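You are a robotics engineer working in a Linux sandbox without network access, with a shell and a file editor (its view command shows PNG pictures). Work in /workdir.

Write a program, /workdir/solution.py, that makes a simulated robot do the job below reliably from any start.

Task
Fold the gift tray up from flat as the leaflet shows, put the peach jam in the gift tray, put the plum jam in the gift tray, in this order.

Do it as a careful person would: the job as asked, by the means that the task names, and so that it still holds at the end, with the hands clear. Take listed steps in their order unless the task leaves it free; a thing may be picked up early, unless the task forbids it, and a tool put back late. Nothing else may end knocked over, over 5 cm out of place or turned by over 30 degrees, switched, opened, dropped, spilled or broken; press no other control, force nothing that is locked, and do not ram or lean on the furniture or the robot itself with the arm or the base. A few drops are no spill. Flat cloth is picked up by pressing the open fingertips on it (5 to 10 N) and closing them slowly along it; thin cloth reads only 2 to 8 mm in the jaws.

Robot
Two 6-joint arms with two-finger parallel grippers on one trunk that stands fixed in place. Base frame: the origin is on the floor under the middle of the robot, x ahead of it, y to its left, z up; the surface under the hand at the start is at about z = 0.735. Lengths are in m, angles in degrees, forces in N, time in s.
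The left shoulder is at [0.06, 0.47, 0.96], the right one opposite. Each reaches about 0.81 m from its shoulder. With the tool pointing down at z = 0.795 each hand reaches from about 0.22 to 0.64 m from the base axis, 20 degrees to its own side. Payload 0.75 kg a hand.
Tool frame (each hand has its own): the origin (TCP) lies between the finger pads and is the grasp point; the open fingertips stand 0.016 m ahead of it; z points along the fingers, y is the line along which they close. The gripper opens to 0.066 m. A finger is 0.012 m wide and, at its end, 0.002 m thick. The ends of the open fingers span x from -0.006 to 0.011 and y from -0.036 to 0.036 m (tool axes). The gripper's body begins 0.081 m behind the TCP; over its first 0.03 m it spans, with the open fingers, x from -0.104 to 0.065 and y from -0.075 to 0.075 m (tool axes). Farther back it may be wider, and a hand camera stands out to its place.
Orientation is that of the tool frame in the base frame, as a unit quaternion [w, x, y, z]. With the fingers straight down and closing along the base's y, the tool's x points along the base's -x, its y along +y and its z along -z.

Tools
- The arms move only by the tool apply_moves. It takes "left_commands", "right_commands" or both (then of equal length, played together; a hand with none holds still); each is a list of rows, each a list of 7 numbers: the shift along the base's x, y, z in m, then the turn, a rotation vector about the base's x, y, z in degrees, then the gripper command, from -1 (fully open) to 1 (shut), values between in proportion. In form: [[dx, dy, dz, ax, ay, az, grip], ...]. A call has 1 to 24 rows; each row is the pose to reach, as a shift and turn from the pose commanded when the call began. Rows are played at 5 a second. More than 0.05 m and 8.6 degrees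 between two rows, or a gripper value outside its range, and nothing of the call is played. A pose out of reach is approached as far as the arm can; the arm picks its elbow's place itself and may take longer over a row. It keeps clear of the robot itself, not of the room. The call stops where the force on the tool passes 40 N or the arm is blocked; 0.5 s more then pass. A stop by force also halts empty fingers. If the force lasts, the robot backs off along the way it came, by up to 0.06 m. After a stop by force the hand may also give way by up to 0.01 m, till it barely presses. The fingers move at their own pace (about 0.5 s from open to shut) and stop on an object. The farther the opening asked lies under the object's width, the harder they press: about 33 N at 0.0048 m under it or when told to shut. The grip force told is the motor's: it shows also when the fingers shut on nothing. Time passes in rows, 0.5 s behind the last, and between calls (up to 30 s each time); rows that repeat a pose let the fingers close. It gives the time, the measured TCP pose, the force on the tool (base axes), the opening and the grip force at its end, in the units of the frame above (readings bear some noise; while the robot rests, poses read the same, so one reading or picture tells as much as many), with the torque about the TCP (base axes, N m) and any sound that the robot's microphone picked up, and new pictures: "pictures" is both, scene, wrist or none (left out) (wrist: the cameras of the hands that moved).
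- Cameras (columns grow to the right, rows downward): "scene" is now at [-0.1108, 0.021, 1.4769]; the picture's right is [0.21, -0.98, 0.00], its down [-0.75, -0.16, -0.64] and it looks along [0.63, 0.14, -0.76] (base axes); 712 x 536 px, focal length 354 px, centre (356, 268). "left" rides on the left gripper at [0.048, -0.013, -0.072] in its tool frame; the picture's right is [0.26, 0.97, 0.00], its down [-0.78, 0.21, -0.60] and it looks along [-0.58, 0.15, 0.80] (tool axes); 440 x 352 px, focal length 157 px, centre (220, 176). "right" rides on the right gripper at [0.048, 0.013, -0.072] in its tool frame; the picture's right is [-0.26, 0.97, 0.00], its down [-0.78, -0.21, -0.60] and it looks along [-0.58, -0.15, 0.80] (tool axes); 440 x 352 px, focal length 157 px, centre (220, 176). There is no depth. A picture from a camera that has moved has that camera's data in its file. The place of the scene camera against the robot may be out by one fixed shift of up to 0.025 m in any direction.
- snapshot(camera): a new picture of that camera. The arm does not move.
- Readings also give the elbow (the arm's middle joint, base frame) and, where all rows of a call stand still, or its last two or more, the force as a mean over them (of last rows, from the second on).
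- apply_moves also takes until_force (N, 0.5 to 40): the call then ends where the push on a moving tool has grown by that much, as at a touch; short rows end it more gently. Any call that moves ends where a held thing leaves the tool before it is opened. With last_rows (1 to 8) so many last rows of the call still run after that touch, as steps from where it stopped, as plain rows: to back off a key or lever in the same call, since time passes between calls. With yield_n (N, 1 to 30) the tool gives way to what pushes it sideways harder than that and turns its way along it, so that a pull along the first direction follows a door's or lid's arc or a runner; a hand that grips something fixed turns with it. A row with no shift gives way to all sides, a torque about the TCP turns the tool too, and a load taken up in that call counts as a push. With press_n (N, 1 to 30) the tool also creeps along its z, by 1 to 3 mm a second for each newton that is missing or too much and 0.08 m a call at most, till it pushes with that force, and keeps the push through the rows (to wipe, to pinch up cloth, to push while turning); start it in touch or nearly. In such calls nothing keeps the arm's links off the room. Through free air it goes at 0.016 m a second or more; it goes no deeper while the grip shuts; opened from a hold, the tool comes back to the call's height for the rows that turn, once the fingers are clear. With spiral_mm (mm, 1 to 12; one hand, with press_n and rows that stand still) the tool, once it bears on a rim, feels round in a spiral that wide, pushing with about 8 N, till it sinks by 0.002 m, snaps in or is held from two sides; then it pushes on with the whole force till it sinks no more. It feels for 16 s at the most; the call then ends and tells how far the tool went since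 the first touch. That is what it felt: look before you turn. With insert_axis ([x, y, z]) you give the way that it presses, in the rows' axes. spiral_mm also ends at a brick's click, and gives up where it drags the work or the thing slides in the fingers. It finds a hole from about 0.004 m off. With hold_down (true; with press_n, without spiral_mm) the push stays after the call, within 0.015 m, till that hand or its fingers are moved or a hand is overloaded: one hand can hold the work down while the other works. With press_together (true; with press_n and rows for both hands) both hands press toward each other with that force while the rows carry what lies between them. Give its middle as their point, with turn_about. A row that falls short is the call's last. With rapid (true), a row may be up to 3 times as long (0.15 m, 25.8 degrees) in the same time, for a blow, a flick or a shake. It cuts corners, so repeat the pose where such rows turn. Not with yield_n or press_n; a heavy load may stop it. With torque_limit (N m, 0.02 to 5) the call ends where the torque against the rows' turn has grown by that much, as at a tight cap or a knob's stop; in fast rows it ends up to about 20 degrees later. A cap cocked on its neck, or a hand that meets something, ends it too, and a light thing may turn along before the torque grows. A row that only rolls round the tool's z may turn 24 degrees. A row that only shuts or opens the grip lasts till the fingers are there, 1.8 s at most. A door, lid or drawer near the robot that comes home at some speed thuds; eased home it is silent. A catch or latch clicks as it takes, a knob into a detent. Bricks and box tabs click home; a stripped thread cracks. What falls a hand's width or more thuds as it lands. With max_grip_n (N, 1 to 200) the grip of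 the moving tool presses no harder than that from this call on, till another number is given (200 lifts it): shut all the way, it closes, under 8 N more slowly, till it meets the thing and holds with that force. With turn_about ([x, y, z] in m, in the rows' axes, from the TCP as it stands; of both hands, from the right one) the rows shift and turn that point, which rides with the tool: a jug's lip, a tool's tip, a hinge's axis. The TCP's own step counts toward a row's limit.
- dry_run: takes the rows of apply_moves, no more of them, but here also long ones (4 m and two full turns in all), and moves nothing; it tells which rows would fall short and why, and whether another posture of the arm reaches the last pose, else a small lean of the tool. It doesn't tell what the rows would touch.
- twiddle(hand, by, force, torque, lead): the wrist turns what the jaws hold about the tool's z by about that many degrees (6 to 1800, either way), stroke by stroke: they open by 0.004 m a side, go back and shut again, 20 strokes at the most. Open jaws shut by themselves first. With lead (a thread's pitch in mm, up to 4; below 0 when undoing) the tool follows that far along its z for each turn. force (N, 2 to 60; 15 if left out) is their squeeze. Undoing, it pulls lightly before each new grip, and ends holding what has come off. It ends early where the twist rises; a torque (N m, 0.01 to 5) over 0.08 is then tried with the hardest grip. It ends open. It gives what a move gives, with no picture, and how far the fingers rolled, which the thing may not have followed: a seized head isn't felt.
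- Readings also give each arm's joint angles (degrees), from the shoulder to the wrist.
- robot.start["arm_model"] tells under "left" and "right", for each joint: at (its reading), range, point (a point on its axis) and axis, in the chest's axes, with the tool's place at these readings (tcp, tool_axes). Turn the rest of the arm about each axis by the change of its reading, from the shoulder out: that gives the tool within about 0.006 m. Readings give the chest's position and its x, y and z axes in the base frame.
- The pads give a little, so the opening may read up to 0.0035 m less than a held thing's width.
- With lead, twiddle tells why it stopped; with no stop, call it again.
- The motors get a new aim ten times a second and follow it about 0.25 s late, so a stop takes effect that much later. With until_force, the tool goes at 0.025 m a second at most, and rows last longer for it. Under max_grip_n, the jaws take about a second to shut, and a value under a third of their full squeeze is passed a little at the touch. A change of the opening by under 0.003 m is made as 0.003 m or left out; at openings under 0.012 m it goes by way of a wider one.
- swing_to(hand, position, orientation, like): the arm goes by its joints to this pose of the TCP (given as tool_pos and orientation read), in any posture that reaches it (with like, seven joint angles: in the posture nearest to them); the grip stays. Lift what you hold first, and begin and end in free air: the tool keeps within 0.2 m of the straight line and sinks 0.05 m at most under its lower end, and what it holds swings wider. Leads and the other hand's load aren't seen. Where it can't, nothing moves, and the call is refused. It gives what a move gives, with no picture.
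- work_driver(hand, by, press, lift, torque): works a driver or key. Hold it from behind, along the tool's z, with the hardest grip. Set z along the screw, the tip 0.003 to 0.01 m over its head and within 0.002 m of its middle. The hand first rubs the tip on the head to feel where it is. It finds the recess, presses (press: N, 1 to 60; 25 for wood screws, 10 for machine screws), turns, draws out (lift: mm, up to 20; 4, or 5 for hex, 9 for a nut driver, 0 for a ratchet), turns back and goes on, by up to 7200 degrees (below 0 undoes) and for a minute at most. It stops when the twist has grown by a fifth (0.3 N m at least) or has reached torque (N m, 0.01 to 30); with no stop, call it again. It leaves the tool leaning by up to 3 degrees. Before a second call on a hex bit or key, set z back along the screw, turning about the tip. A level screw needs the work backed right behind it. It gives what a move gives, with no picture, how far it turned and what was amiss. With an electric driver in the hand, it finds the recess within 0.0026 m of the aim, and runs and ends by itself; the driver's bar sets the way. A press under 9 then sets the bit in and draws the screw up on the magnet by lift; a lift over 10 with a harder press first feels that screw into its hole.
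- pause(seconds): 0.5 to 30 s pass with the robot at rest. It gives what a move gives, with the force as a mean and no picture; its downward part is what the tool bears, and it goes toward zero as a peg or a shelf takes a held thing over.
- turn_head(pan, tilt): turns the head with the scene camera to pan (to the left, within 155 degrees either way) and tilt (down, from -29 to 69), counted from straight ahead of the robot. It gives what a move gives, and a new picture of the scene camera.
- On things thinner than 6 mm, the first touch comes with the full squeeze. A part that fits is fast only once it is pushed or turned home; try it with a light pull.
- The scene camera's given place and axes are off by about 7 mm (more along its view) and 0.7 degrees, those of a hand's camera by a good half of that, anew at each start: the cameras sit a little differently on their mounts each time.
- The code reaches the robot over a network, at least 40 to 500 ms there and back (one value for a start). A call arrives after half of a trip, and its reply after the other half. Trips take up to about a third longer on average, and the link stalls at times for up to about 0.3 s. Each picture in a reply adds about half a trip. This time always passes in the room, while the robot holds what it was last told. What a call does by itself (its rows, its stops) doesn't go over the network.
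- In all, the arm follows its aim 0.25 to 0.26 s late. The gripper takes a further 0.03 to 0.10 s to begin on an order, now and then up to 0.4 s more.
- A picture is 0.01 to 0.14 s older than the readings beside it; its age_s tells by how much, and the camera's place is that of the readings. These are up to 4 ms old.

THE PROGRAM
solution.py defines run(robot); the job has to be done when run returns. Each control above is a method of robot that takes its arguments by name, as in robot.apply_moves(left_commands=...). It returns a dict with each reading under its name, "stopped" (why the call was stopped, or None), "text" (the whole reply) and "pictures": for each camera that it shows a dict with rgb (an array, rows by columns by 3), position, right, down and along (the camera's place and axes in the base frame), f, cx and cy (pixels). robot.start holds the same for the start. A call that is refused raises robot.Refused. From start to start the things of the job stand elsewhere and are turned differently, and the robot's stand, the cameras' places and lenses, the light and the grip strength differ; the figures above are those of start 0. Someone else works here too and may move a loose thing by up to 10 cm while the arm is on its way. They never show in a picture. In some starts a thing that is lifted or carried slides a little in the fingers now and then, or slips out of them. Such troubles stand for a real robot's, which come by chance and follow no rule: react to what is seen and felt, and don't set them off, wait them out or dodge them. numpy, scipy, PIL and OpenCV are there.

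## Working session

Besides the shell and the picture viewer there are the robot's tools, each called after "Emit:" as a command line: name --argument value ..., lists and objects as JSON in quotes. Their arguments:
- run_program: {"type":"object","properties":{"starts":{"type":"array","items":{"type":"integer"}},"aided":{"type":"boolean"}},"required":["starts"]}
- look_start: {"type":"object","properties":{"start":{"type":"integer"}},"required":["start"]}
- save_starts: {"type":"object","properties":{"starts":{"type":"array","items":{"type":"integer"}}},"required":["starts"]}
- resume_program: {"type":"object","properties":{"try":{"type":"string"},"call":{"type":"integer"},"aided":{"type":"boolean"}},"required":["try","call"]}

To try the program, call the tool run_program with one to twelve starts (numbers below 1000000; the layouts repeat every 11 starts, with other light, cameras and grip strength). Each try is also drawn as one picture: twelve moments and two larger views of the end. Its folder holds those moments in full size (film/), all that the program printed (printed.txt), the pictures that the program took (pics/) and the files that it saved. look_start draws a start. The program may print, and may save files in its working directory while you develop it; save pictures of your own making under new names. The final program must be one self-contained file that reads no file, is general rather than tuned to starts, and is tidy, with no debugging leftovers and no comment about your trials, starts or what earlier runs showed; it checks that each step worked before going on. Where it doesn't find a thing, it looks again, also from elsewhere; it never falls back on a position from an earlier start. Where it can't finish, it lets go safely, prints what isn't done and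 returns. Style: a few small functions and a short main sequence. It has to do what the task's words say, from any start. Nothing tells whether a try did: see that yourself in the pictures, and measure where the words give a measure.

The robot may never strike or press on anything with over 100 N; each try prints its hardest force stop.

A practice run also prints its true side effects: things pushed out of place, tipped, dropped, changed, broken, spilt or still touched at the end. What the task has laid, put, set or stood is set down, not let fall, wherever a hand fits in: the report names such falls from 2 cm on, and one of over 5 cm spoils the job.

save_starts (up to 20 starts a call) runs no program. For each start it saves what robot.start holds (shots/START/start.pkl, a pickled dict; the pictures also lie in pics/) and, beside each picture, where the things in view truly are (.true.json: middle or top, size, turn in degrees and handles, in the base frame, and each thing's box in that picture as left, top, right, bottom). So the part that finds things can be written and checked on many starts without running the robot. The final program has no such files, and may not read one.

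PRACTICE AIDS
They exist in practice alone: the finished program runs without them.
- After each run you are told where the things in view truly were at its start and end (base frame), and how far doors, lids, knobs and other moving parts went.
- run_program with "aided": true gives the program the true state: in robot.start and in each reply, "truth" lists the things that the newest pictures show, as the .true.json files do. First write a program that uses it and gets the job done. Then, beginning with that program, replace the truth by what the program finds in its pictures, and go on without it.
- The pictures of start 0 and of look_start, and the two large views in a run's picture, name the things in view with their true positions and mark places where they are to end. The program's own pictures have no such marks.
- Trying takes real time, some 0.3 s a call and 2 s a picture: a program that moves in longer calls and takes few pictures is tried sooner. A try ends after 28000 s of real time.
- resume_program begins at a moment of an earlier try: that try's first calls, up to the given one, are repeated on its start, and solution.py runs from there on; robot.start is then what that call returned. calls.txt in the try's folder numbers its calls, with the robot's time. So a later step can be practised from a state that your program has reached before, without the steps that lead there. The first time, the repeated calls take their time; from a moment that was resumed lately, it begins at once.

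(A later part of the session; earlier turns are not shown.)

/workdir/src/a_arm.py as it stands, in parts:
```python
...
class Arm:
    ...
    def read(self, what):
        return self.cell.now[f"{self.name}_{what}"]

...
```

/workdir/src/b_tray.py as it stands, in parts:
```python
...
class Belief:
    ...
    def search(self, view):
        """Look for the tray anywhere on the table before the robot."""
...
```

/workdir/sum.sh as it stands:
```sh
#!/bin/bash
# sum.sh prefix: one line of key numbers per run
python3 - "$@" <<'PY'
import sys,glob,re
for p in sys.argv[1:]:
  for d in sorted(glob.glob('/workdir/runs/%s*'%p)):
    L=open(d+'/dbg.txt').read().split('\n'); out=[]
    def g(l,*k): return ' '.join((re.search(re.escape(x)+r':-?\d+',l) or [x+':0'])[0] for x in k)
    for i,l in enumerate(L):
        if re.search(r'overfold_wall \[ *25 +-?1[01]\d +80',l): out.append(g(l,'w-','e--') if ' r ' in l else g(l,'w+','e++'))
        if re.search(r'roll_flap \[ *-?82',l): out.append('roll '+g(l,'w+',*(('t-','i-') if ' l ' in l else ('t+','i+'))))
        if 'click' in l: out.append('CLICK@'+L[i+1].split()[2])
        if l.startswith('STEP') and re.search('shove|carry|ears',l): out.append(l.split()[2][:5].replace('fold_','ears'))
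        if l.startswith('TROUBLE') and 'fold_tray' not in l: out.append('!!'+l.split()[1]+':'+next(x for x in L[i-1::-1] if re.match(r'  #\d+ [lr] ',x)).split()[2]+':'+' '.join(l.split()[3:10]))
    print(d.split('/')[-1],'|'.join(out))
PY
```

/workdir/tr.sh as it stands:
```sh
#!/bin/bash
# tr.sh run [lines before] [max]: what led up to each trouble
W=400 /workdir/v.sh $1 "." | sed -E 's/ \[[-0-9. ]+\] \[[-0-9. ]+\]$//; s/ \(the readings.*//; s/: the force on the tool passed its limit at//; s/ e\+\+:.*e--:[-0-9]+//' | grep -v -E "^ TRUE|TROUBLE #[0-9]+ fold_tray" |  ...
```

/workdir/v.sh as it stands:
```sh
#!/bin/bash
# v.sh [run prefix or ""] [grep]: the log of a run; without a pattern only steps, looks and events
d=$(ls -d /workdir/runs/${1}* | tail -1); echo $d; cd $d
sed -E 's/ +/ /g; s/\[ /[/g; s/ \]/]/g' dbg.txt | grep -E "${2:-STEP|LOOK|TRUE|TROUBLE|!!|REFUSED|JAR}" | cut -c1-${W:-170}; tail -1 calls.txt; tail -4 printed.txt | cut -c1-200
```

Emit:
run_program --starts '[1203,33017,470228,88113,725904,159761,6042,998877]' --aided true

```text
start 1203: the program ran to its end; ended at 584 s after 275 calls; force stops 0; side effects: none; picture: runs/095_start1203/film.png
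truly, at the start (base frame, m): gift tray middle [0.496, -0.041, 0.736], turned -59.0 degrees; peach jam middle [0.385, 0.29, 0.782], turned -121.0 degrees; gift tray inside top [0.5, -0.039, 0.738], turned -59.0 degrees; plum jam middle [0.47, 0.22, 0.782], turned -141.0 degrees; small jam board middle [0.428, 0.255, 0.741], turned -129.0 degrees; gift tray left inner wall middle [0.404, 0.113, 0.736], turned to -0.0 degrees (shut 90.0, open 0.0); gift tray front wall middle [0.425, -0.084, 0.736], turned to -0.0 degrees (shut 90.0, open 0.0); gift tray left front ear middle [0.367, 0.015, 0.736], turned to -0.0 degrees (shut 90.0, open 0.0); gift tray left wall top middle [0.419, 0.087, 0.736], turned to -0.0 degrees (shut 90.0, open 0.0); gift tray left back ear middle [0.508, 0.099, 0.736], turned to 0.0 degrees (shut 90.0, open 0.0); gift tray left outer wall middle [0.435, 0.062, 0.736], turned to 0.0 degrees (shut 90.0, open 0.0); gift tray right front ear middle [0.485, -0.181, 0.736], turned to -0.0 degrees (shut 90.0, open 0.0); gift tray right outer wall middle [0.558, -0.144, 0.736], turned to 0.0 degrees (shut 90.0, open 0.0); gift tray right wall top middle [0.573, -0.17, 0.736], turned to -0.0 degrees (shut 90.0, open 0.0); gift tray back wall middle [0.568, 0.002, 0.736], turned to -0.0 degrees (shut 90.0, open 0.0); gift tray right inner wall middle [0.589, -0.195, 0.736], turned to -0.0 degrees (shut 90.0, open 0.0)
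truly, at the end (base frame, m): gift tray middle [0.346, -0.047, 0.736], turned -90.0 degrees; peach jam middle [0.348, -0.082, 0.773], turned -155.0 degrees; gift tray inside top [0.35, -0.047, 0.738], turned -90.0 degrees; plum jam middle [0.345, -0.008, 0.773], turned -169.0 degrees; small jam board middle [0.428, 0.255, 0.741], turned -129.0 degrees; gift tray right wall top middle [0.347, -0.137, 0.79], turned to 84.1 degrees (shut 90.0, open 0.0); gift tray right outer wall middle [0.347, -0.14, 0.763], turned to 89.5 degrees (shut 90.0, open 0.0); gift tray right inner wall middle [0.347, -0.133, 0.764], turned to 95.1 degrees (shut 90.0, open 0.0); gift tray right front ear middle [0.315, -0.137, 0.761], turned to 89.5 degrees (shut 90.0, open 0.0); gift tray left wall top middle [0.346, 0.043, 0.789], turned to 89.2 degrees (shut 90.0, open 0.0); gift tray left outer wall middle [0.346, 0.047, 0.763], turned to 89.5 degrees (shut 90.0, open 0.0); gift tray back wall middle [0.403, -0.047, 0.763], turned to 89.4 degrees (shut 90.0, open 0.0); gift tray left inner wall middle [0.346, 0.04, 0.763], turned to 90.0 degrees (shut 90.0, open 0.0); gift tray front wall middle [0.29, -0.047, 0.763], turned to 90.3 degrees (shut 90.0, open 0.0)
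truly, parts that move: gift tray left inner wall turns from 90 (shut) to 0 (open) degrees: -0 at the start, -0 to 104.3 on the way, 90 at the end; gift tray front wall turns from 90 (shut) to 0 (open) degrees: -0 at the start, -0 to 158.7 on the way, 90.3 at the end; gift tray left front ear turns from 90 (shut) to 0 (open) degrees: -0 at the start, -71.4 to 138.6 on the way, 89.5 at the end; gift tray left wall top turns from 90 (shut) to 0 (open) degrees: -0 at the start, -0.1 to 99.3 on the way, 89.2 at the end; gift tray left back ear turns from 90 (shut) to 0 (open) degrees: 0 at the start, -72.5 to 146.5 on the way, 89.5 at the end; gift tray left outer wall turns from 90 (shut) to 0 (open) degrees: 0 at the start, 0 to 90.5 on the way, 89.5 at the end; gift tray right front ear turns from 90 (shut) to 0 (open) degrees: -0 at the start, -71.4 to 136.7 on the way, 89.5 at the end; gift tray right outer wall turns from 90 (shut) to 0 (open) degrees: 0 at the start, 0 to 90.5 on the way, 89.5 at the end
All done.

start 33017: the program ran to its end; ended at 644 s after 279 calls; force stops 0; side effects: none; picture: runs/095_start33017/film.png
truly, at the start (base frame, m): gift tray middle [0.468, -0.049, 0.736], turned 126.0 degrees; peach jam middle [0.601, 0.229, 0.782], turned 91.0 degrees; gift tray inside top [0.465, -0.052, 0.738], turned 126.0 degrees; plum jam middle [0.492, 0.242, 0.782], turned 71.0 degrees; gift tray back wall middle [0.401, -0.099, 0.736], turned to -0.0 degrees (shut 90.0, open 0.0); gift tray left back ear middle [0.47, -0.19, 0.736], turned to 0.0 degrees (shut 90.0, open 0.0); gift tray right back ear middle [0.334, -0.006, 0.736], turned to -0.0 degrees (shut 90.0, open 0.0); gift tray left outer wall middle [0.539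, -0.146, 0.736], turned to 0.0 degrees (shut 90.0, open 0.0); gift tray left wall top middle [0.557, -0.17, 0.736], turned to -0.0 degrees (shut 90.0, open 0.0); gift tray right outer wall middle [0.397, 0.047, 0.736], turned to 0.0 degrees (shut 90.0, open 0.0); gift tray left inner wall middle [0.574, -0.194, 0.736], turned to -0.0 degrees (shut 90.0, open 0.0); gift tray front wall middle [0.535, 0.0, 0.736], turned to -0.0 degrees (shut 90.0, open 0.0); gift tray right wall top middle [0.379, 0.071, 0.736], turned to -0.0 degrees (shut 90.0, open 0.0); gift tray left front ear middle [0.602, -0.093, 0.736], turned to -0.0 degrees (shut 90.0, open 0.0); gift tray right inner wall middle [0.362, 0.095, 0.736], turned to -0.0 degrees (shut 90.0, open 0.0); gift tray right front ear middle [0.466, 0.091, 0.736], turned to -0.0 degrees (shut 90.0, open 0.0)
truly, at the end (base frame, m): gift tray middle [0.349, -0.052, 0.736], turned 89.0 degrees; peach jam middle [0.344, -0.088, 0.773], turned 51.0 degrees; gift tray inside top [0.345, -0.052, 0.738], turned 89.0 degrees; plum jam middle [0.347, -0.012, 0.773], turned 39.0 degrees; gift tray left wall top middle [0.347, -0.143, 0.79], turned to 86.8 degrees (shut 90.0, open 0.0); small jam board middle [0.546, 0.236, 0.741], turned 83.0 degrees; gift tray left outer wall middle [0.347, -0.146, 0.763], turned to 89.5 degrees (shut 90.0, open 0.0); gift tray left inner wall middle [0.347, -0.139, 0.764], turned to 92.4 degrees (shut 90.0, open 0.0); gift tray left back ear middle [0.316, -0.142, 0.761], turned to 89.5 degrees (shut 90.0, open 0.0); gift tray right wall top middle [0.35, 0.038, 0.79], turned to 88.2 degrees (shut 90.0, open 0.0); gift tray right outer wall middle [0.35, 0.041, 0.763], turned to 89.5 degrees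 (shut 90.0, open 0.0); gift tray right inner wall middle [0.35, 0.034, 0.764], turned to 91.0 degrees (shut 90.0, open 0.0); gift tray front wall middle [0.405, -0.053, 0.763], turned to 89.4 degrees (shut 90.0, open 0.0)
truly, parts that move: gift tray back wall turns from 90 (shut) to 0 (open) degrees: -0 at the start, -0 to 151.4 on the way, 90.3 at the end; gift tray left back ear turns from 90 (shut) to 0 (open) degrees: 0 at the start, -46.7 to 138.2 on the way, 89.5 at the end; gift tray right back ear turns from 90 (shut) to 0 (open) degrees: -0 at the start, -46.7 to 138.8 on the way, 89.5 at the end; gift tray left outer wall turns from 90 (shut) to 0 (open) degrees: 0 at the start, 0 to 90.5 on the way, 89.5 at the end; gift tray left wall top turns from 90 (shut) to 0 (open) degrees: -0 at the start, -0 to 99.4 on the way, 86.8 at the end; gift tray right outer wall turns from 90 (shut) to 0 (open) degrees: 0 at the start, 0 to 90.5 on the way, 89.5 at the end; gift tray left inner wall turns from 90 (shut) to 0 (open) degrees: -0 at the start, -0 to 108.9 on the way, 92.4 at the end; gift tray front wall turns from 90 (shut) to 0 (open) degrees: -0 at the start, -0 to 147.1 on the way, 89.4 at the end
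All done.

start 470228: the program ran to its end; ended at 639 s after 326 calls; force stops 1, the hardest at 40 N; side effects: none; picture: runs/095_start470228/film.png
truly, at the start (base frame, m): gift tray middle [0.42, -0.012, 0.736], turned -66.0 degrees; peach jam middle [0.559, 0.241, 0.782], turned 71.0 degrees; gift tray inside top [0.423, -0.01, 0.738], turned -66.0 degrees; plum jam middle [0.461, 0.292, 0.782], turned 51.0 degrees; gift tray front wall middle [0.344, -0.047, 0.736], turned to -0.0 degrees (shut 90.0, open 0.0); gift tray left inner wall middle [0.345, 0.151, 0.736], turned to -0.0 degrees (shut 90.0, open 0.0); gift tray left front ear middle [0.298, 0.058, 0.736], turned to -0.0 degrees (shut 90.0, open 0.0); gift tray left wall top middle [0.358, 0.124, 0.736], turned to -0.0 degrees (shut 90.0, open 0.0); gift tray right front ear middle [0.393, -0.15, 0.736], turned to -0.0 degrees (shut 90.0, open 0.0); gift tray left outer wall middle [0.37, 0.097, 0.736], turned to 0.0 degrees (shut 90.0, open 0.0); gift tray left back ear middle [0.447, 0.126, 0.736], turned to 0.0 degrees (shut 90.0, open 0.0); small jam board middle [0.51, 0.267, 0.741], turned 63.0 degrees; gift tray right outer wall middle [0.469, -0.121, 0.736], turned to 0.0 degrees (shut 90.0, open 0.0); gift tray right wall top middle [0.482, -0.148, 0.736], turned to -0.0 degrees (shut 90.0, open 0.0); gift tray back wall middle [0.495, 0.022, 0.736], turned to -0.0 degrees (shut 90.0, open 0.0); gift tray right inner wall middle [0.494, -0.175, 0.736], turned to -0.0 degrees (shut 90.0, open 0.0)
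truly, at the end (base frame, m): gift tray middle [0.347, -0.043, 0.736], turned -90.0 degrees; peach jam middle [0.347, -0.08, 0.773], turned 33.0 degrees; gift tray inside top [0.351, -0.043, 0.738], turned -90.0 degrees; plum jam middle [0.348, -0.005, 0.773], turned 16.0 degrees; small jam board middle [0.51, 0.267, 0.741], turned 63.0 degrees; gift tray right wall top middle [0.348, -0.133, 0.79], turned to 87.9 degrees (shut 90.0, open 0.0); gift tray right outer wall middle [0.348, -0.136, 0.763], turned to 89.5 degrees (shut 90.0, open 0.0); gift tray right inner wall middle [0.348, -0.129, 0.764], turned to 91.4 degrees (shut 90.0, open 0.0); gift tray right front ear middle [0.316, -0.133, 0.762], turned to 89.5 degrees (shut 90.0, open 0.0); gift tray left wall top middle [0.347, 0.047, 0.79], turned to 84.3 degrees (shut 90.0, open 0.0); gift tray left outer wall middle [0.347, 0.051, 0.763], turned to 89.5 degrees (shut 90.0, open 0.0); gift tray back wall middle [0.404, -0.043, 0.763], turned to 89.4 degrees (shut 90.0, open 0.0); gift tray left inner wall middle [0.347, 0.043, 0.764], turned to 94.9 degrees (shut 90.0, open 0.0); gift tray front wall middle [0.291, -0.043, 0.763], turned to 90.0 degrees (shut 90.0, open 0.0)
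truly, parts that move: gift tray front wall turns from 90 (shut) to 0 (open) degrees: -0 at the start, -0 to 151.9 on the way, 90 at the end; gift tray left inner wall turns from 90 (shut) to 0 (open) degrees: -0 at the start, -0 to 108.8 on the way, 94.9 at the end; gift tray left front ear turns from 90 (shut) to 0 (open) degrees: -0 at the start, -48.4 to 137.8 on the way, 89.5 at the end; gift tray left wall top turns from 90 (shut) to 0 (open) degrees: -0 at the start, -0.1 to 99.1 on the way, 84.3 at the end; gift tray right front ear turns from 90 (shut) to 0 (open) degrees: -0 at the start, -48.4 to 135.8 on the way, 89.5 at the end; gift tray left outer wall turns from 90 (shut) to 0 (open) degrees: 0 at the start, 0 to 90.5 on the way, 89.5 at the end; gift tray left back ear turns from 90 (shut) to 0 (open) degrees: 0 at the start, -53.8 to 144.4 on the way, 89.5 at the end; gift tray right outer wall turns from 90 (shut) to 0 (open) degrees: 0 at the start, 0 to 90.5 on the way, 89.5 at the end
Beginning anew: stopped in row 6 (left hand): the force on the tool passed its limit at 40 N (the readings are from after the stop); the commanded pose is now the measured one
All done.

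start 88113: the program ran to its end; ended at 580 s after 283 calls; force stops 0; side effects: none; picture: runs/095_start88113/film.png
truly, at the start (base frame, m): gift tray middle [0.482, -0.06, 0.736], turned -79.0 degrees; peach jam middle [0.546, 0.294, 0.782], turned 128.0 degrees; gift tray inside top [0.486, -0.059, 0.738], turned -79.0 degrees; plum jam middle [0.451, 0.239, 0.782], turned 108.0 degrees; gift tray front wall middle [0.401, -0.076, 0.736], turned to -0.0 degrees (shut 90.0, open 0.0); gift tray right front ear middle [0.424, -0.188, 0.736], turned to -0.0 degrees (shut 90.0, open 0.0); gift tray left front ear middle [0.38, 0.037, 0.736], turned to -0.0 degrees (shut 90.0, open 0.0); gift tray right outer wall middle [0.505, -0.178, 0.736], turned to 0.0 degrees (shut 90.0, open 0.0); gift tray right wall top middle [0.511, -0.207, 0.736], turned to -0.0 degrees (shut 90.0, open 0.0); gift tray left outer wall middle [0.459, 0.058, 0.736], turned to 0.0 degrees (shut 90.0, open 0.0); gift tray right inner wall middle [0.517, -0.236, 0.736], turned to -0.0 degrees (shut 90.0, open 0.0); gift tray left wall top middle [0.453, 0.087, 0.736], turned to -0.0 degrees (shut 90.0, open 0.0); gift tray left inner wall middle [0.448, 0.116, 0.736], turned to -0.0 degrees (shut 90.0, open 0.0); gift tray back wall middle [0.564, -0.044, 0.736], turned to -0.0 degrees (shut 90.0, open 0.0); small jam board middle [0.499, 0.266, 0.741], turned 120.0 degrees; gift tray right back ear middle [0.584, -0.157, 0.736], turned to -0.0 degrees (shut 90.0, open 0.0)
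truly, at the end (base frame, m): gift tray middle [0.355, -0.047, 0.736], turned -90.0 degrees; peach jam middle [0.355, -0.082, 0.773], turned 85.0 degrees; gift tray inside top [0.359, -0.047, 0.738], turned -90.0 degrees; plum jam middle [0.355, -0.008, 0.773], turned 80.0 degrees; small jam board middle [0.499, 0.266, 0.741], turned 120.0 degrees; gift tray right wall top middle [0.355, -0.137, 0.79], turned to 87.7 degrees (shut 90.0, open 0.0); gift tray right outer wall middle [0.355, -0.14, 0.763], turned to 89.5 degrees (shut 90.0, open 0.0); gift tray right inner wall middle [0.355, -0.133, 0.764], turned to 91.5 degrees (shut 90.0, open 0.0); gift tray right front ear middle [0.324, -0.137, 0.761], turned to 89.5 degrees (shut 90.0, open 0.0); gift tray left wall top middle [0.355, 0.043, 0.79], turned to 87.6 degrees (shut 90.0, open 0.0); gift tray left outer wall middle [0.355, 0.047, 0.763], turned to 89.5 degrees (shut 90.0, open 0.0); gift tray back wall middle [0.412, -0.047, 0.763], turned to 89.4 degrees (shut 90.0, open 0.0); gift tray front wall middle [0.299, -0.047, 0.763], turned to 90.3 degrees (shut 90.0, open 0.0); gift tray left inner wall middle [0.355, 0.039, 0.764], turned to 91.6 degrees (shut 90.0, open 0.0)
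truly, parts that move: gift tray front wall turns from 90 (shut) to 0 (open) degrees: -0 at the start, -0 to 154.2 on the way, 90.3 at the end; gift tray right front ear turns from 90 (shut) to 0 (open) degrees: -0 at the start, -56.7 to 135.7 on the way, 89.5 at the end; gift tray left front ear turns from 90 (shut) to 0 (open) degrees: -0 at the start, -56.7 to 140.3 on the way, 89.5 at the end; gift tray right outer wall turns from 90 (shut) to 0 (open) degrees: 0 at the start, 0 to 90.5 on the way, 89.5 at the end; gift tray right wall top turns from 90 (shut) to 0 (open) degrees: -0 at the start, -0 to 99.2 on the way, 87.7 at the end; gift tray left outer wall turns from 90 (shut) to 0 (open) degrees: 0 at the start, 0 to 90.5 on the way, 89.5 at the end; gift tray right inner wall turns from 90 (shut) to 0 (open) degrees: -0 at the start, -0 to 109.7 on the way, 91.5 at the end; gift tray left wall top turns from 90 (shut) to 0 (open) degrees: -0 at the start, -0.1 to 99.2 on the way, 87.6 at the end
All done.

start 725904: the program ran to its end; ended at 651 s after 313 calls; force stops 2, the hardest at 40 N; side effects: none; picture: runs/095_start725904/film.png
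truly, at the start (base frame, m): gift tray middle [0.482, -0.06, 0.736], turned -79.0 degrees; peach jam middle [0.546, 0.294, 0.782], turned 128.0 degrees; gift tray inside top [0.486, -0.059, 0.738], turned -79.0 degrees; plum jam middle [0.451, 0.239, 0.782], turned 108.0 degrees; gift tray right front ear middle [0.424, -0.188, 0.736], turned to -0.0 degrees (shut 90.0, open 0.0); gift tray front wall middle [0.401, -0.076, 0.736], turned to -0.0 degrees (shut 90.0, open 0.0); gift tray right outer wall middle [0.505, -0.178, 0.736], turned to 0.0 degrees (shut 90.0, open 0.0); gift tray right wall top middle [0.511, -0.207, 0.736], turned to -0.0 degrees (shut 90.0, open 0.0); gift tray right inner wall middle [0.517, -0.236, 0.736], turned to -0.0 degrees (shut 90.0, open 0.0); gift tray left front ear middle [0.38, 0.037, 0.736], turned to -0.0 degrees (shut 90.0, open 0.0); gift tray left inner wall middle [0.448, 0.116, 0.736], turned to -0.0 degrees (shut 90.0, open 0.0); gift tray right back ear middle [0.584, -0.157, 0.736], turned to -0.0 degrees (shut 90.0, open 0.0); gift tray back wall middle [0.564, -0.044, 0.736], turned to -0.0 degrees (shut 90.0, open 0.0); gift tray left wall top middle [0.453, 0.087, 0.736], turned to -0.0 degrees (shut 90.0, open 0.0); gift tray left outer wall middle [0.459, 0.058, 0.736], turned to 0.0 degrees (shut 90.0, open 0.0); small jam board middle [0.499, 0.266, 0.741], turned 120.0 degrees
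truly, at the end (base frame, m): gift tray middle [0.347, -0.049, 0.736], turned -91.0 degrees; peach jam middle [0.346, -0.086, 0.773], turned 85.0 degrees; gift tray inside top [0.351, -0.049, 0.738], turned -91.0 degrees; plum jam middle [0.346, -0.007, 0.773], turned 80.0 degrees; small jam board middle [0.499, 0.266, 0.741], turned 120.0 degrees; gift tray right wall top middle [0.346, -0.139, 0.79], turned to 87.9 degrees (shut 90.0, open 0.0); gift tray right outer wall middle [0.346, -0.142, 0.763], turned to 89.5 degrees (shut 90.0, open 0.0); gift tray right inner wall middle [0.346, -0.135, 0.764], turned to 91.3 degrees (shut 90.0, open 0.0); gift tray right front ear middle [0.314, -0.139, 0.762], turned to 89.5 degrees (shut 90.0, open 0.0); gift tray left wall top middle [0.348, 0.041, 0.79], turned to 87.7 degrees (shut 90.0, open 0.0); gift tray left outer wall middle [0.348, 0.045, 0.763], turned to 89.5 degrees (shut 90.0, open 0.0); gift tray back wall middle [0.404, -0.05, 0.763], turned to 89.4 degrees (shut 90.0, open 0.0); gift tray left inner wall middle [0.348, 0.038, 0.764], turned to 91.5 degrees (shut 90.0, open 0.0); gift tray front wall middle [0.291, -0.048, 0.763], turned to 90.2 degrees (shut 90.0, open 0.0)
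truly, parts that move: gift tray right front ear turns from 90 (shut) to 0 (open) degrees: -0 at the start, -53.6 to 138 on the way, 89.5 at the end; gift tray front wall turns from 90 (shut) to 0 (open) degrees: -0 at the start, -0 to 153.3 on the way, 90.2 at the end; gift tray right outer wall turns from 90 (shut) to 0 (open) degrees: 0 at the start, 0 to 90.5 on the way, 89.5 at the end; gift tray right wall top turns from 90 (shut) to 0 (open) degrees: -0 at the start, -0 to 99.3 on the way, 87.9 at the end; gift tray right inner wall turns from 90 (shut) to 0 (open) degrees: -0 at the start, -0 to 109.5 on the way, 91.3 at the end; gift tray left front ear turns from 90 (shut) to 0 (open) degrees: -0 at the start, -53.6 to 137 on the way, 89.5 at the end; gift tray left inner wall turns from 90 (shut) to 0 (open) degrees: -0 at the start, -0 to 109.6 on the way, 91.5 at the end; gift tray right back ear turns from 90 (shut) to 0 (open) degrees: -0 at the start, -33.6 to 145.1 on the way, 89.5 at the end
Beginning anew: stopped in row 4 (left hand): the force on the tool passed its limit at 40 N (the readings are from after the stop); the commanded pose is now the measured one
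Beginning anew: stopped in row 2 (left hand): the force on the tool passed its limit at 40 N (the readings are from after the stop); the commanded pose is now the measured one
All done.

start 159761: the program ran to its end; ended at 619 s after 272 calls; force stops 0; side effects: none; picture: runs/095_start159761/film.png
truly, at the start (base frame, m): gift tray middle [0.451, -0.083, 0.736], turned 97.0 degrees; peach jam middle [0.389, 0.352, 0.782], turned -138.0 degrees; gift tray inside top [0.447, -0.084, 0.738], turned 97.0 degrees; plum jam middle [0.451, 0.261, 0.782], turned -158.0 degrees; gift tray back wall middle [0.369, -0.094, 0.736], turned to -0.0 degrees (shut 90.0, open 0.0); gift tray right back ear middle [0.355, 0.02, 0.736], turned to -0.0 degrees (shut 90.0, open 0.0); small jam board middle [0.42, 0.306, 0.741], turned -146.0 degrees; gift tray left back ear middle [0.385, -0.207, 0.736], turned to 0.0 degrees (shut 90.0, open 0.0); gift tray right inner wall middle [0.428, 0.095, 0.736], turned to -0.0 degrees (shut 90.0, open 0.0); gift tray right outer wall middle [0.436, 0.036, 0.736], turned to 0.0 degrees (shut 90.0, open 0.0); gift tray right wall top middle [0.432, 0.066, 0.736], turned to -0.0 degrees (shut 90.0, open 0.0); gift tray left outer wall middle [0.467, -0.202, 0.736], turned to 0.0 degrees (shut 90.0, open 0.0); gift tray front wall middle [0.534, -0.072, 0.736], turned to -0.0 degrees (shut 90.0, open 0.0); gift tray left wall top middle [0.47, -0.232, 0.736], turned to -0.0 degrees (shut 90.0, open 0.0); gift tray right front ear middle [0.517, 0.041, 0.736], turned to -0.0 degrees (shut 90.0, open 0.0); gift tray left inner wall middle [0.474, -0.261, 0.736], turned to -0.0 degrees (shut 90.0, open 0.0)
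truly, at the end (base frame, m): gift tray middle [0.348, -0.045, 0.736], turned 90.0 degrees; peach jam middle [0.346, -0.082, 0.773], turned 179.0 degrees; gift tray inside top [0.344, -0.045, 0.738], turned 90.0 degrees; plum jam middle [0.348, -0.007, 0.773], turned 171.0 degrees; small jam board middle [0.42, 0.306, 0.741], turned -146.0 degrees; gift tray left wall top middle [0.348, -0.136, 0.79], turned to 85.2 degrees (shut 90.0, open 0.0); gift tray left outer wall middle [0.348, -0.139, 0.763], turned to 89.5 degrees (shut 90.0, open 0.0); gift tray left inner wall middle [0.348, -0.132, 0.764], turned to 94.0 degrees (shut 90.0, open 0.0); gift tray left back ear middle [0.316, -0.136, 0.762], turned to 89.5 degrees (shut 90.0, open 0.0); gift tray right wall top middle [0.348, 0.045, 0.789], turned to 89.4 degrees (shut 90.0, open 0.0); gift tray right outer wall middle [0.348, 0.048, 0.763], turned to 89.5 degrees (shut 90.0, open 0.0); gift tray front wall middle [0.405, -0.045, 0.763], turned to 89.4 degrees (shut 90.0, open 0.0); gift tray right inner wall middle [0.348, 0.041, 0.763], turned to 89.8 degrees (shut 90.0, open 0.0); gift tray back wall middle [0.292, -0.046, 0.763], turned to 90.0 degrees (shut 90.0, open 0.0)
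truly, parts that move: gift tray back wall turns from 90 (shut) to 0 (open) degrees: -0 at the start, -0 to 149.4 on the way, 90 at the end; gift tray right back ear turns from 90 (shut) to 0 (open) degrees: -0 at the start, -38.6 to 135.1 on the way, 89.5 at the end; gift tray left back ear turns from 90 (shut) to 0 (open) degrees: 0 at the start, -38.6 to 138 on the way, 89.5 at the end; gift tray right inner wall turns from 90 (shut) to 0 (open) degrees: -0 at the start, -0 to 101 on the way, 89.8 at the end; gift tray right outer wall turns from 90 (shut) to 0 (open) degrees: 0 at the start, 0 to 90.5 on the way, 89.5 at the end; gift tray right wall top turns from 90 (shut) to 0 (open) degrees: -0 at the start, -0 to 98.6 on the way, 89.4 at the end; gift tray left outer wall turns from 90 (shut) to 0 (open) degrees: 0 at the start, 0 to 90.5 on the way, 89.5 at the end; gift tray front wall turns from 90 (shut) to 0 (open) degrees: -0 at the start, -0 to 149.1 on the way, 89.4 at the end
All done.

start 6042: the program ran to its end; ended at 564 s after 273 calls; force stops 0; side effects: none; picture: runs/095_start6042/film.png
truly, at the start (base frame, m): gift tray middle [0.482, -0.06, 0.736], turned -79.0 degrees; peach jam middle [0.546, 0.294, 0.782], turned 128.0 degrees; gift tray inside top [0.486, -0.059, 0.738], turned -79.0 degrees; plum jam middle [0.451, 0.239, 0.782], turned 108.0 degrees; gift tray front wall middle [0.401, -0.076, 0.736], turned to -0.0 degrees (shut 90.0, open 0.0); gift tray left front ear middle [0.38, 0.037, 0.736], turned to -0.0 degrees (shut 90.0, open 0.0); gift tray right front ear middle [0.424, -0.188, 0.736], turned to -0.0 degrees (shut 90.0, open 0.0); gift tray left inner wall middle [0.448, 0.116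, 0.736], turned to -0.0 degrees (shut 90.0, open 0.0); gift tray left wall top middle [0.453, 0.087, 0.736], turned to -0.0 degrees (shut 90.0, open 0.0); small jam board middle [0.499, 0.266, 0.741], turned 120.0 degrees; gift tray left outer wall middle [0.459, 0.058, 0.736], turned to 0.0 degrees (shut 90.0, open 0.0); gift tray right outer wall middle [0.505, -0.178, 0.736], turned to 0.0 degrees (shut 90.0, open 0.0); gift tray right wall top middle [0.511, -0.207, 0.736], turned to -0.0 degrees (shut 90.0, open 0.0); gift tray back wall middle [0.564, -0.044, 0.736], turned to -0.0 degrees (shut 90.0, open 0.0); gift tray left back ear middle [0.54, 0.068, 0.736], turned to 0.0 degrees (shut 90.0, open 0.0); gift tray right inner wall middle [0.517, -0.236, 0.736], turned to -0.0 degrees (shut 90.0, open 0.0)
truly, at the end (base frame, m): gift tray middle [0.358, -0.046, 0.736], turned -92.0 degrees; peach jam middle [0.355, -0.082, 0.773], turned 86.0 degrees; gift tray inside top [0.362, -0.046, 0.738], turned -92.0 degrees; plum jam middle [0.358, -0.004, 0.773], turned 81.0 degrees; small jam board middle [0.499, 0.266, 0.741], turned 120.0 degrees; gift tray right wall top middle [0.355, -0.136, 0.79], turned to 83.9 degrees (shut 90.0, open 0.0); gift tray right outer wall middle [0.355, -0.14, 0.763], turned to 89.5 degrees (shut 90.0, open 0.0); gift tray right inner wall middle [0.355, -0.133, 0.764], turned to 95.3 degrees (shut 90.0, open 0.0); gift tray right front ear middle [0.323, -0.135, 0.762], turned to 89.5 degrees (shut 90.0, open 0.0); gift tray left wall top middle [0.361, 0.044, 0.79], turned to 88.1 degrees (shut 90.0, open 0.0); gift tray left outer wall middle [0.361, 0.047, 0.763], turned to 89.5 degrees (shut 90.0, open 0.0); gift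 tray back wall middle [0.415, -0.048, 0.763], turned to 89.4 degrees (shut 90.0, open 0.0); gift tray left inner wall middle [0.361, 0.04, 0.764], turned to 91.1 degrees (shut 90.0, open 0.0)
truly, parts that move: gift tray front wall turns from 90 (shut) to 0 (open) degrees: -0 at the start, -0 to 156 on the way, 89.9 at the end; gift tray left front ear turns from 90 (shut) to 0 (open) degrees: -0 at the start, -62.5 to 136.6 on the way, 89.5 at the end; gift tray right front ear turns from 90 (shut) to 0 (open) degrees: -0 at the start, -62.5 to 137.4 on the way, 89.5 at the end; gift tray left inner wall turns from 90 (shut) to 0 (open) degrees: -0 at the start, -0 to 108.8 on the way, 91.1 at the end; gift tray left wall top turns from 90 (shut) to 0 (open) degrees: -0 at the start, -0.1 to 99.3 on the way, 88.1 at the end; gift tray left outer wall turns from 90 (shut) to 0 (open) degrees: 0 at the start, 0 to 90.5 on the way, 89.5 at the end; gift tray right outer wall turns from 90 (shut) to 0 (open) degrees: 0 at the start, 0 to 90.5 on the way, 89.5 at the end; gift tray right wall top turns from 90 (shut) to 0 (open) degrees: -0 at the start, -0 to 99.2 on the way, 83.9 at the end
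All done.

start 998877: the program ran to its end; ended at 609 s after 285 calls; force stops 0; side effects: none; picture: runs/095_start998877/film.png
truly, at the start (base frame, m): gift tray middle [0.42, -0.012, 0.736], turned -66.0 degrees; peach jam middle [0.559, 0.241, 0.782], turned 71.0 degrees; gift tray inside top [0.423, -0.01, 0.738], turned -66.0 degrees; plum jam middle [0.461, 0.292, 0.782], turned 51.0 degrees; gift tray front wall middle [0.344, -0.047, 0.736], turned to -0.0 degrees (shut 90.0, open 0.0); gift tray right front ear middle [0.393, -0.15, 0.736], turned to -0.0 degrees (shut 90.0, open 0.0); small jam board middle [0.51, 0.267, 0.741], turned 63.0 degrees; gift tray right outer wall middle [0.469, -0.121, 0.736], turned to 0.0 degrees (shut 90.0, open 0.0); gift tray right wall top middle [0.482, -0.148, 0.736], turned to -0.0 degrees (shut 90.0, open 0.0); gift tray left front ear middle [0.298, 0.058, 0.736], turned to -0.0 degrees (shut 90.0, open 0.0); gift tray right inner wall middle [0.494, -0.175, 0.736], turned to -0.0 degrees (shut 90.0, open 0.0); gift tray left inner wall middle [0.345, 0.151, 0.736], turned to -0.0 degrees (shut 90.0, open 0.0); gift tray left back ear middle [0.447, 0.126, 0.736], turned to 0.0 degrees (shut 90.0, open 0.0); gift tray back wall middle [0.495, 0.022, 0.736], turned to -0.0 degrees (shut 90.0, open 0.0); gift tray left wall top middle [0.358, 0.124, 0.736], turned to -0.0 degrees (shut 90.0, open 0.0); gift tray left outer wall middle [0.37, 0.097, 0.736], turned to 0.0 degrees (shut 90.0, open 0.0)
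truly, at the end (base frame, m): gift tray middle [0.352, -0.044, 0.736], turned -89.0 degrees; peach jam middle [0.353, -0.081, 0.773], turned 33.0 degrees; gift tray inside top [0.356, -0.044, 0.738], turned -89.0 degrees; plum jam middle [0.351, -0.005, 0.773], turned 16.0 degrees; small jam board middle [0.51, 0.267, 0.741], turned 63.0 degrees; gift tray right wall top middle [0.354, -0.134, 0.79], turned to 87.2 degrees (shut 90.0, open 0.0); gift tray right outer wall middle [0.354, -0.137, 0.763], turned to 89.5 degrees (shut 90.0, open 0.0); gift tray right inner wall middle [0.354, -0.13, 0.764], turned to 92.0 degrees (shut 90.0, open 0.0); gift tray right front ear middle [0.322, -0.135, 0.761], turned to 89.5 degrees (shut 90.0, open 0.0); gift tray left wall top middle [0.35, 0.046, 0.79], turned to 87.8 degrees (shut 90.0, open 0.0); gift tray back wall middle [0.409, -0.043, 0.763], turned to 89.4 degrees (shut 90.0, open 0.0); gift tray left outer wall middle [0.35, 0.05, 0.763], turned to 89.5 degrees (shut 90.0, open 0.0); gift tray front wall middle [0.296, -0.045, 0.763], turned to 90.3 degrees (shut 90.0, open 0.0); gift tray left inner wall middle [0.35, 0.043, 0.764], turned to 91.4 degrees (shut 90.0, open 0.0)
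truly, parts that move: gift tray front wall turns from 90 (shut) to 0 (open) degrees: -0 at the start, -0 to 157.6 on the way, 90.3 at the end; gift tray right front ear turns from 90 (shut) to 0 (open) degrees: -0 at the start, -67.7 to 135.9 on the way, 89.5 at the end; gift tray right outer wall turns from 90 (shut) to 0 (open) degrees: 0 at the start, 0 to 90.5 on the way, 89.5 at the end; gift tray right wall top turns from 90 (shut) to 0 (open) degrees: -0 at the start, -0.1 to 98.4 on the way, 87.2 at the end; gift tray left front ear turns from 90 (shut) to 0 (open) degrees: -0 at the start, -67.7 to 137.5 on the way, 89.5 at the end; gift tray right inner wall turns from 90 (shut) to 0 (open) degrees: -0 at the start, -0 to 109.3 on the way, 92 at the end; gift tray left inner wall turns from 90 (shut) to 0 (open) degrees: -0 at the start, -0 to 108.6 on the way, 91.4 at the end; gift tray left back ear turns from 90 (shut) to 0 (open) degrees: 0 at the start, -68.6 to 145.8 on the way, 89.5 at the end
All done.
```

```bash
cd /workdir; ./sum.sh 095; grep -h "JAR" runs/095*/dbg.txt | grep -c None; grep -h "LOOK" runs/095*/dbg.txt | awk '{print $5, $6}' | sort -n | head -5;  grep -h "LOOK" runs/095*/dbg.txt | awk '{print $6, $5}' | sort -n | head -5; ./tr.sh 095_start725904 6 2
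```

```text
095_start1203 shove|w-:89 e--:-24|w-:94 e--:-39|carry|w+:89 e++:-23|w+:95 e++:-40|carry|ears|ears|roll w+:89 t-:99 i-:58|CLICK@seat_tabs|roll w+:89 t+:98 i+:55|CLICK@seat_tabs
095_start159761 shove|w-:88 e--:-18|carry|w+:88 e++:-17|carry|ears|ears|roll w+:86 t-:99 i-:59|CLICK@seat_tabs|roll w+:88 t+:99 i+:57|CLICK@seat_tabs
095_start33017 shove|w-:89 e--:-23|carry|w+:87 e++:-13|carry|ears|ears|roll w+:86 t-:99 i-:55|CLICK@seat_tabs|roll w+:88 t+:99 i+:52|CLICK@seat_tabs
095_start470228 shove|!!#75:pry_wall:stopped in row 6 (left hand): the|w-:89 e--:-23|carry|w+:90 e++:-27|carry|ears|ears|roll w+:86 t-:99 i-:51|CLICK@seat_tabs|roll w+:88 t+:99 i+:55|CLICK@seat_tabs
095_start6042 shove|w-:91 e--:-32|carry|w+:87 e++:-14|w+:92 e++:-32|carry|ears|ears|roll w+:88 t-:99 i-:54|CLICK@seat_tabs|roll w+:88 t+:99 i+:57|CLICK@seat_tabs
095_start725904 shove|!!#34:pry_wall:stopped in row 4 (left hand): the|!!#58:pry_wall:stopped in row 2 (left hand): the|w-:90 e--:-27|carry|w+:87 e++:-16|carry|ears|ears|roll w+:86 t-:98 i-:56|CLICK@seat_tabs|roll w+:88 t+:99 i+:56|CLICK@seat_tabs
095_start88113 shove|w-:90 e--:-29|carry|w+:87 e++:-16|w+:94 e++:-39|carry|ears|ears|roll w+:89 t-:99 i-:56|CLICK@seat_tabs|roll w+:89 t+:99 i+:57|CLICK@seat_tabs
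095_start998877 shove|w-:88 e--:-18|w-:94 e--:-36|w+:87 e++:-14|w+:94 e++:-36|carry|ears|ears|roll w+:88 t-:99 i-:52|CLICK@seat_tabs|roll w+:88 t+:98 i+:54|CLICK@seat_tabs
0
0.89 0.73
0.89 0.90
0.92 0.92
0.92 0.94
0.92 0.95
0.73 0.89
0.85 0.96
0.86 0.94
0.87 0.98
0.87 0.98
 #30 r pry_wall [-15 -87 8] d [-1 0 -1] F8 w59.9 hold [4 -3 14] | (431 -82 -6) 
 #31 l brace [-15 8 4] d [3 1 1] F22 w0.0 hold [-2 -1 9] | (431 -82 -6) 
 #32 l brace [-15 8 4] d [3 1 1] F22 w0.0 hold [-2 -1 11] | (431 -82 -6) 
 #33 r pry_wall [-15 -87 8] d [0 -6 -3] F15 w35.3 hold [-2 10 19] | (431 -82 -6) 
 #34 !! stopped in row 4 (left hand) 40 N
 #34 r pry_wall [-14 -98 4] d [0 0 0] F8 w22.7 | (432 -81 -6) 
TROUBLE #34 fold_wall stopped in row 4 (left hand) 40 N
--
 #54 l brace [-15 8 4] d [0 -1 1] F19 w0.0 hold [-7 -6 10] | (436 -70 -7) 
 #55 l brace [-15 8 4] d [0 -1 0] F22 w0.0 hold [-6 -6 10] | (436 -70 -7) 
 #56 r pry_wall [-15 -87 8] d [-1 -4 -2] F18 w51.5 hold [-1 7 20] | (436 -70 -7) 
 #57 r pry_wall [-15 -85 7] d [0 -4 -2] F24 w42.8 hold [-2 7 21] | (436 -70 -7) 
 #58 !! stopped in row 2 (left hand) 40 N
 #58 r pry_wall [-14 -91 5] d [0 0 0] F4 w31.9 | (437 -67 -7) 
TROUBLE #58 fold_wall stopped in row 2 (left hand) 40 N
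```

```bash
cd /workdir; grep -A4 -B3 "agr 0.89 0.73" runs/095*/dbg.txt | sed -E 's/ +/ /g; s/runs.095_//' | cut -c1-210
```

```text
start88113/dbg.txt- #220 r raise_flap [134 -12 139] d [1 1 0] F10 w66.0 hold [-7 -2 15] | (355 -45 -90) w+:89 w-:90 e++:85 e+-:85 e-+:90 e--:90 o+:36 t+:41 o-:90 t-:88 i-:92
start88113/dbg.txt- #221 r fold_end [196 0 98] d [-1 1 1] F4 w60.0 hold [-6 -3 15] | (355 -45 -90) w+:89 w-:90 e++:85 e+-:85 e-+:90 e--:90 o+:36 t+:41 o-:90 t-:88 i-:92
start88113/dbg.txt- #222 l slide_tray [-30 -57 25] d [-2 0 -2] F16 w1.9 | (355 -46 -90) w+:89 w-:90 e++:85 e+-:85 e-+:90 e--:90 o+:36 t+:41 o-:90 t-:88 i-:92
start88113/dbg.txt: LOOK #224 sr agr 0.89 0.73 (355 -48 -90) w+:89 w-:90 e++:85 e+-:78 e-+:81 e--:80 o+:36 t+:19 i+:2 o-:87 t-:86 i-:93 [1.2 0.1 2.9] [0.9 1.3 2.1]
start88113/dbg.txt- TRUE (355 -46 -90) w+:89 w-:90 e++:85 e+-:85 e-+:90 e--:90 o+:36 t+:41 o-:90 t-:88 i-:92
start88113/dbg.txt- LOOK #224 sr agr 0.92 0.92 (355 -48 -90) w+:88 w-:90 e++:86 e+-:78 e-+:81 e--:80 o+:38 t+:30 i+:10 o-:87 t-:86 i-:93 [1.2 0. 2.9] [0.9 1.4 2.3]
start88113/dbg.txt- TRUE (355 -46 -90) w+:89 w-:90 e++:85 e+-:85 e-+:90 e--:90 o+:36 t+:41 o-:90 t-:88 i-:92
start88113/dbg.txt- #225 r roll_flap [187 0 63] d [0 0 0] F5 w60.0 hold [-6 -3 12] | (355 -46 -90) w+:89 w-:90 e++:85 e+-:85 e-+:90 e--:90 o+:36 t+:41 o-:90 t-:88 i-:92
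```

```bash
cd /workdir; for d in runs/09[025]_*; do echo -n "$(basename $d) "; grep -E "raise_flap \[ *-?134" $d/dbg.txt | sed -E 's/.*(l|r) raise_flap.*\) /\1 /' | sed -E 's/w\+:[0-9]+ w-:[0-9]+ //; s/e[-+][-+]:[0-9]+ //g' | tr '\n' '|'; echo; done | grep -v "092_"; grep -E "r raise_flap|l raise_flap" runs/095_start88113/dbg.txt | tail -9 | sed -E 's/ +/ /g' | cut -c1-190
```

```text
090_start106 l o-:50 t-:22|r o+:49 t+:20 o-:89 t-:89 i-:90|
090_start110 l o-:50 t-:17|r o+:49 t+:17 o-:89 t-:90 i-:90|
090_start111 l o-:50 t-:21|r o+:50 t+:19 o-:89 t-:89 i-:90|
090_start112 l o-:50 t-:18|r o+:49 t+:19 o-:89 t-:88 i-:92|
090_start113 l o-:50 t-:18|r o+:50 t+:19 o-:89 t-:89 i-:90|
090_start114 l o-:50 t-:22|r o+:50 t+:22 o-:89 t-:90 i-:89|
095_start1203 l o-:50 t-:21|r o+:50 t+:18 o-:90 t-:89 i-:90|
095_start159761 l o-:50 t-:22|r o+:50 t+:16 o-:89 t-:89 i-:90|
095_start33017 l o-:50 t-:20|r o+:50 t+:19 o-:89 t-:88 i-:91|
095_start470228 l o-:50 t-:22|r o+:50 t+:19 o-:90 t-:84 i-:95|
095_start6042 l o-:50 t-:21|r o+:50 t+:17 o-:89 t-:88 i-:91|
095_start725904 l o-:50 t-:22|r o+:50 t+:21 o-:89 t-:88 i-:91|
095_start88113 l o-:50 t-:22|r o+:36 t+:41 o-:90 t-:88 i-:92|
095_start998877 l o-:50 t-:16|r o+:49 t+:17 o-:89 t-:88 i-:91|
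 #181 l raise_flap [-43 -12 91] d [-2 1 -2] F17 w52.5 hold [ 1 0 14] | (354 -92 -91) w+:89 w-:90 e++:85 e+-:78 e-+:90 e--:90 o-:90 t-:42 i-:12
 #183 l raise_flap [-134 -12 139] d [2 1 2] F16 w66.0 hold [ 1 1 13] | (354 -92 -91) w+:89 w-:90 e++:85 e+-:78 e-+:86 e--:87 o-:50 t-:22
 #212 l raise_flap [-30 -57 55] d [0 1 1] F8 w1.9 | (356 -49 -90) w+:89 w-:90 e++:85 e+-:78 e-+:90 e--:90 o-:90 t-:88 i-:92
 #213 r raise_flap [192 -12 28] d [ 2 1 -1] F9 w65.8 | (357 -49 -90) w+:89 w-:90 e++:85 e+-:78 e-+:90 e--:90 o-:90 t-:88 i-:92
 #214 r raise_flap [167 -12 28] d [ 2 1 -2] F10 w65.8 | (357 -50 -90) w+:89 w-:90 e++:85 e+-:78 e-+:90 e--:90 o-:90 t-:88 i-:92
 #215 l raise_flap [-30 -57 25] d [-4 1 -2] F19 w1.9 | (355 -45 -90) w+:89 w-:90 e++:85 e+-:78 e-+:90 e--:90 o+:5 t+:2 i+:2 o-:90 t-:88 i-:92
 #216 r raise_flap [ 61 -12 99] d [ 3 1 -2] F11 w66.0 hold [-8 -4 15] | (355 -45 -90) w+:89 w-:90 e++:86 e+-:86 e-+:90 e--:90 o+:53 t+:64 i+:13 o-:90 t-:88 i-:92
 #218 r raise_flap [ 43 -12 91] d [ 1 1 -1] F11 w52.0 hold [-8 -3 15] | (355 -45 -90) w+:89 w-:90 e++:88 e+-:88 e-+:90 e--:90 o+:70 t+:74 i+:9 o-:90 t-:88 i-:92
 #220 r raise_flap [134 -12 139] d [1 1 0] F10 w66.0 hold [-7 -2 15] | (355 -45 -90) w+:89 w-:90 e++:85 e+-:85 e-+:90 e--:90 o+:36 t+:41 o-:90 t-:88 i-:92
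```

```bash
cd /workdir; python3 - <<'PY'
import glob,re,numpy as np,pickle
L={0:(.559,.241,.461,.292),1:(.624,.245,.515,.237),2:(.396,.23,.475,.308),3:(.546,.294,.451,.239),4:(.385,.29,.47,.22),5:(.42,.238,.529,.253),6:(.601,.229,.492,.242),7:(.447,.326,.532,.256),8:(.389,.352,.451,.261),9:(.42,.232,.529,.239),10:(.392,.224,.469,.303)}
n=0
for d in sorted(glob.glob('runs/*')):
    try: t=open(d+'/dbg.txt').read()
    except: continue
    s=int(d.split('start')[-1].split('_')[0]) if re.search(r'start(\d+)',d) else None
    if s is None: continue
    seen=False
    for k,o in (('peach',0),('plum',2)):
        P=[eval(m) for m in re.findall(r'JAR #\d+ %s \w+ .*? true (\[.*?\])'%k,t)]
        seen|=bool(P)
        for p in P:
            e=np.hypot(p[0]-L[s%11][o],p[1]-L[s%11][o+1])
            if e>0.004 and abs(p[2]-0.773)>0.002: print(d,k,p,round(e,3)); break
    n+=seen
print(n)
PY
grep -l "left the tool" runs/*/dbg.txt | wc -l; grep -h "left the tool" -A1 runs/09*/dbg.txt | cut -c1-150 | head
```

```text
runs/086_start107 peach [0.39, 0.359, 0.782] 0.007
40
44
  #232 !! stopped in row 9 (right hand): the held thing left the tool; the commanded pose is now the measured one
  #235 r roll_flap [95  0 15] d [-5 -2 -2] F19 w17.2 hold [-2 -1 16] | (353 -44 -90) w+:89 w-:90 e++:90 e+-:90 e-+:90 e--:90 o+:90 t+:71 i+:106 o-:90 
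--
  #224 !! stopped in row 9 (right hand): the held thing left the tool; the commanded pose is now the measured one
  #227 r roll_flap [95  0 15] d [-5 -2 -1] F18 w16.0 hold [ 3  3 17] | (349 -45 -89) w+:88 w-:90 e++:90 e+-:90 e-+:90 e--:90 o+:90 t+:71 i+:107 o-:90 
--
  #227 !! stopped in row 9 (right hand): the held thing left the tool; the commanded pose is now the measured one
  #230 r roll_flap [95  0 15] d [-3 -2 -3] F13 w17.4 hold [ 2  0 15] | (351 -50 -92) w+:88 w-:90 e++:90 e+-:90 e-+:90 e--:90 o+:90 t+:71 i+:106 o-:89 
--
  #191 !! stopped in row 9 (left hand): the held thing left the tool; the commanded pose is now the measured one
```

```bash
cd /workdir; grep -h "Beginning anew" runs/0[89]*/printed.txt | cut -c1-70 | sed -E 's/row [0-9]+/row N/' | sort | uniq -c | sort -rn; python3 - <<'PY'
import glob,re,numpy as np
for d in sorted(glob.glob('/workdir/runs/0[789]*')):
    try: T=open(d+'/dbg.txt').read().split('\n')
    except: continue
    last=None
    for l in T:
        m=re.search(r'#(\d+) [lr] (\w+) .*\| \((-?\d+) (-?\d+) (-?\d+)\)',l)
        if m:
            p=np.array([int(m[3]),int(m[4])])
            if last is not None and np.hypot(*(p-last))>15 and m[2] not in('shove_blank','carry_tray','slide_tray') and prev not in ('shove_blank','carry_tray','slide_tray'): print(d[14:],m[1],m[2],last,p)
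            last=p; prev=m[2]
PY
```

```text
     34 Beginning anew: stopped in row N (right hand): the force on the tool 
     26 Beginning anew: stopped in row N (left hand): the force on the tool pa
     22 Beginning anew: stopped in row N (right hand): the force on the tool p
     20 Beginning anew: stopped in row N (left hand): the force on the tool p
      9 Beginning anew: a pose is out of reach
      7 Beginning anew: stopped in row N (left hand): the arm was blocked; th
      2 Beginning anew: the plum jam is gone
      2 Beginning anew: stopped in row N (left hand): the arm was blocked; the
      1 Beginning anew: the tray is not to be seen
      1 Beginning anew: the tray has changed
      1 Beginning anew: stopped in row N (left hand): the held thing left the 
075_start2 67 scoop_wall [420 -62] [422 -98]
076_start2 67 scoop_wall [420 -62] [422 -97]
077_start2 67 scoop_wall [420 -62] [421 -96]
078_start2 78 scoop_wall [422 -74] [422 -94]
078_start3 107 scoop_wall [423 -77] [423 -95]
079_start4 224 scoop_wall [414 -70] [406 -87]
079_start6 289 scoop_wall [419 -75] [410 -95]
079_start6 744 press_ridge [348 -50] [349 -35]
079_start7 98 scoop_wall [428 -60] [415 -91]
079_start8 67 scoop_wall [424 -76] [409 -92]
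081_start12 63 let_go [431 -83] [435 -59]
081_start12 81 let_go [438 -54] [441 -32]
082_start101 64 let_go [424 -39] [427 -12]
082_start101 93 let_go [423 -55] [426 -35]
082_start101 149 let_go [ 411 -105] [ 410 -139]
082_start101 178 let_go [406 -99] [ 408 -128]
082_start101 207 let_go [ 410 -102] [ 410 -118]
082_start101 236 let_go [ 405 -102] [ 407 -127]
082_start101 283 let_go [ 414 -114] [ 415 -140]
082_start101 312 let_go [ 405 -101] [ 405 -125]
082_start101 341 let_go [411 -99] [ 411 -122]
082_start101 370 let_go [ 402 -102] [ 403 -125]
082_start102 64 let_go [439 -82] [443 -59]
082_start102 82 let_go [447 -54] [449 -33]
082_start102 111 let_go [428 -56] [429 -36]
082_start103 103 let_go [ 405 -100] [ 403 -131]
082_start103 132 let_go [401 -96] [ 402 -125]
082_start103 179 let_go [ 405 -107] [ 406 -134]
082_start103 208 let_go [400 -96] [ 402 -125]
082_start104 101 let_go [ 403 -104] [ 399 -135]
082_start104 130 let_go [ 402 -102] [ 403 -135]
082_start104 159 let_go [ 402 -100] [ 402 -126]
082_start106 75 let_go [424 -60] [425 -39]
082_start106 132 let_go [ 418 -102] [ 415 -132]
082_start106 161 let_go [ 409 -102] [ 409 -131]
082_start106 190 let_go [ 410 -102] [ 410 -131]
082_start106 219 let_go [ 405 -101] [ 403 -125]
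082_start106 248 let_go [407 -97] [ 408 -123]
082_start106 277 let_go [ 407 -100] [ 407 -124]
082_start106 306 let_go [ 406 -103] [ 405 -125]
082_start107 116 let_go [408 -99] [ 408 -128]
082_start107 145 let_go [402 -98] [ 402 -129]
082_start107 174 let_go [402 -97] [ 402 -125]
082_start107 203 let_go [403 -97] [ 407 -126]
082_start107 232 let_go [ 403 -103] [ 404 -127]
082_start107 261 let_go [402 -99] [ 405 -128]
082_start107 290 let_go [ 402 -100] [ 403 -126]
082_start107 319 let_go [403 -98] [ 404 -122]
082_start107 348 let_go [403 -99] [ 403 -124]
082_start107 377 let_go [403 -99] [ 404 -121]
082_start107 424 let_go [ 407 -107] [ 407 -133]
082_start107 453 let_go [401 -98] [ 400 -121]
086_start101 292 press_ridge [324 -41] [327 -23]
086_start101 293 let_go [327 -23] [336 -39]
086_start107 319 press_ridge [340 -49] [343 -29]
086_start107 320 let_go [343 -29] [351 -46]
086_start107 445 press_ridge [330 -47] [335 -28]
086_start107 446 let_go [335 -28] [342 -44]
088_start102 467 press_ridge [341 -40] [342 -22]
088_start102 468 let_go [342 -22] [351 -35]
089_start106 178 fold_ear [357 -91] [ 369 -104]
```

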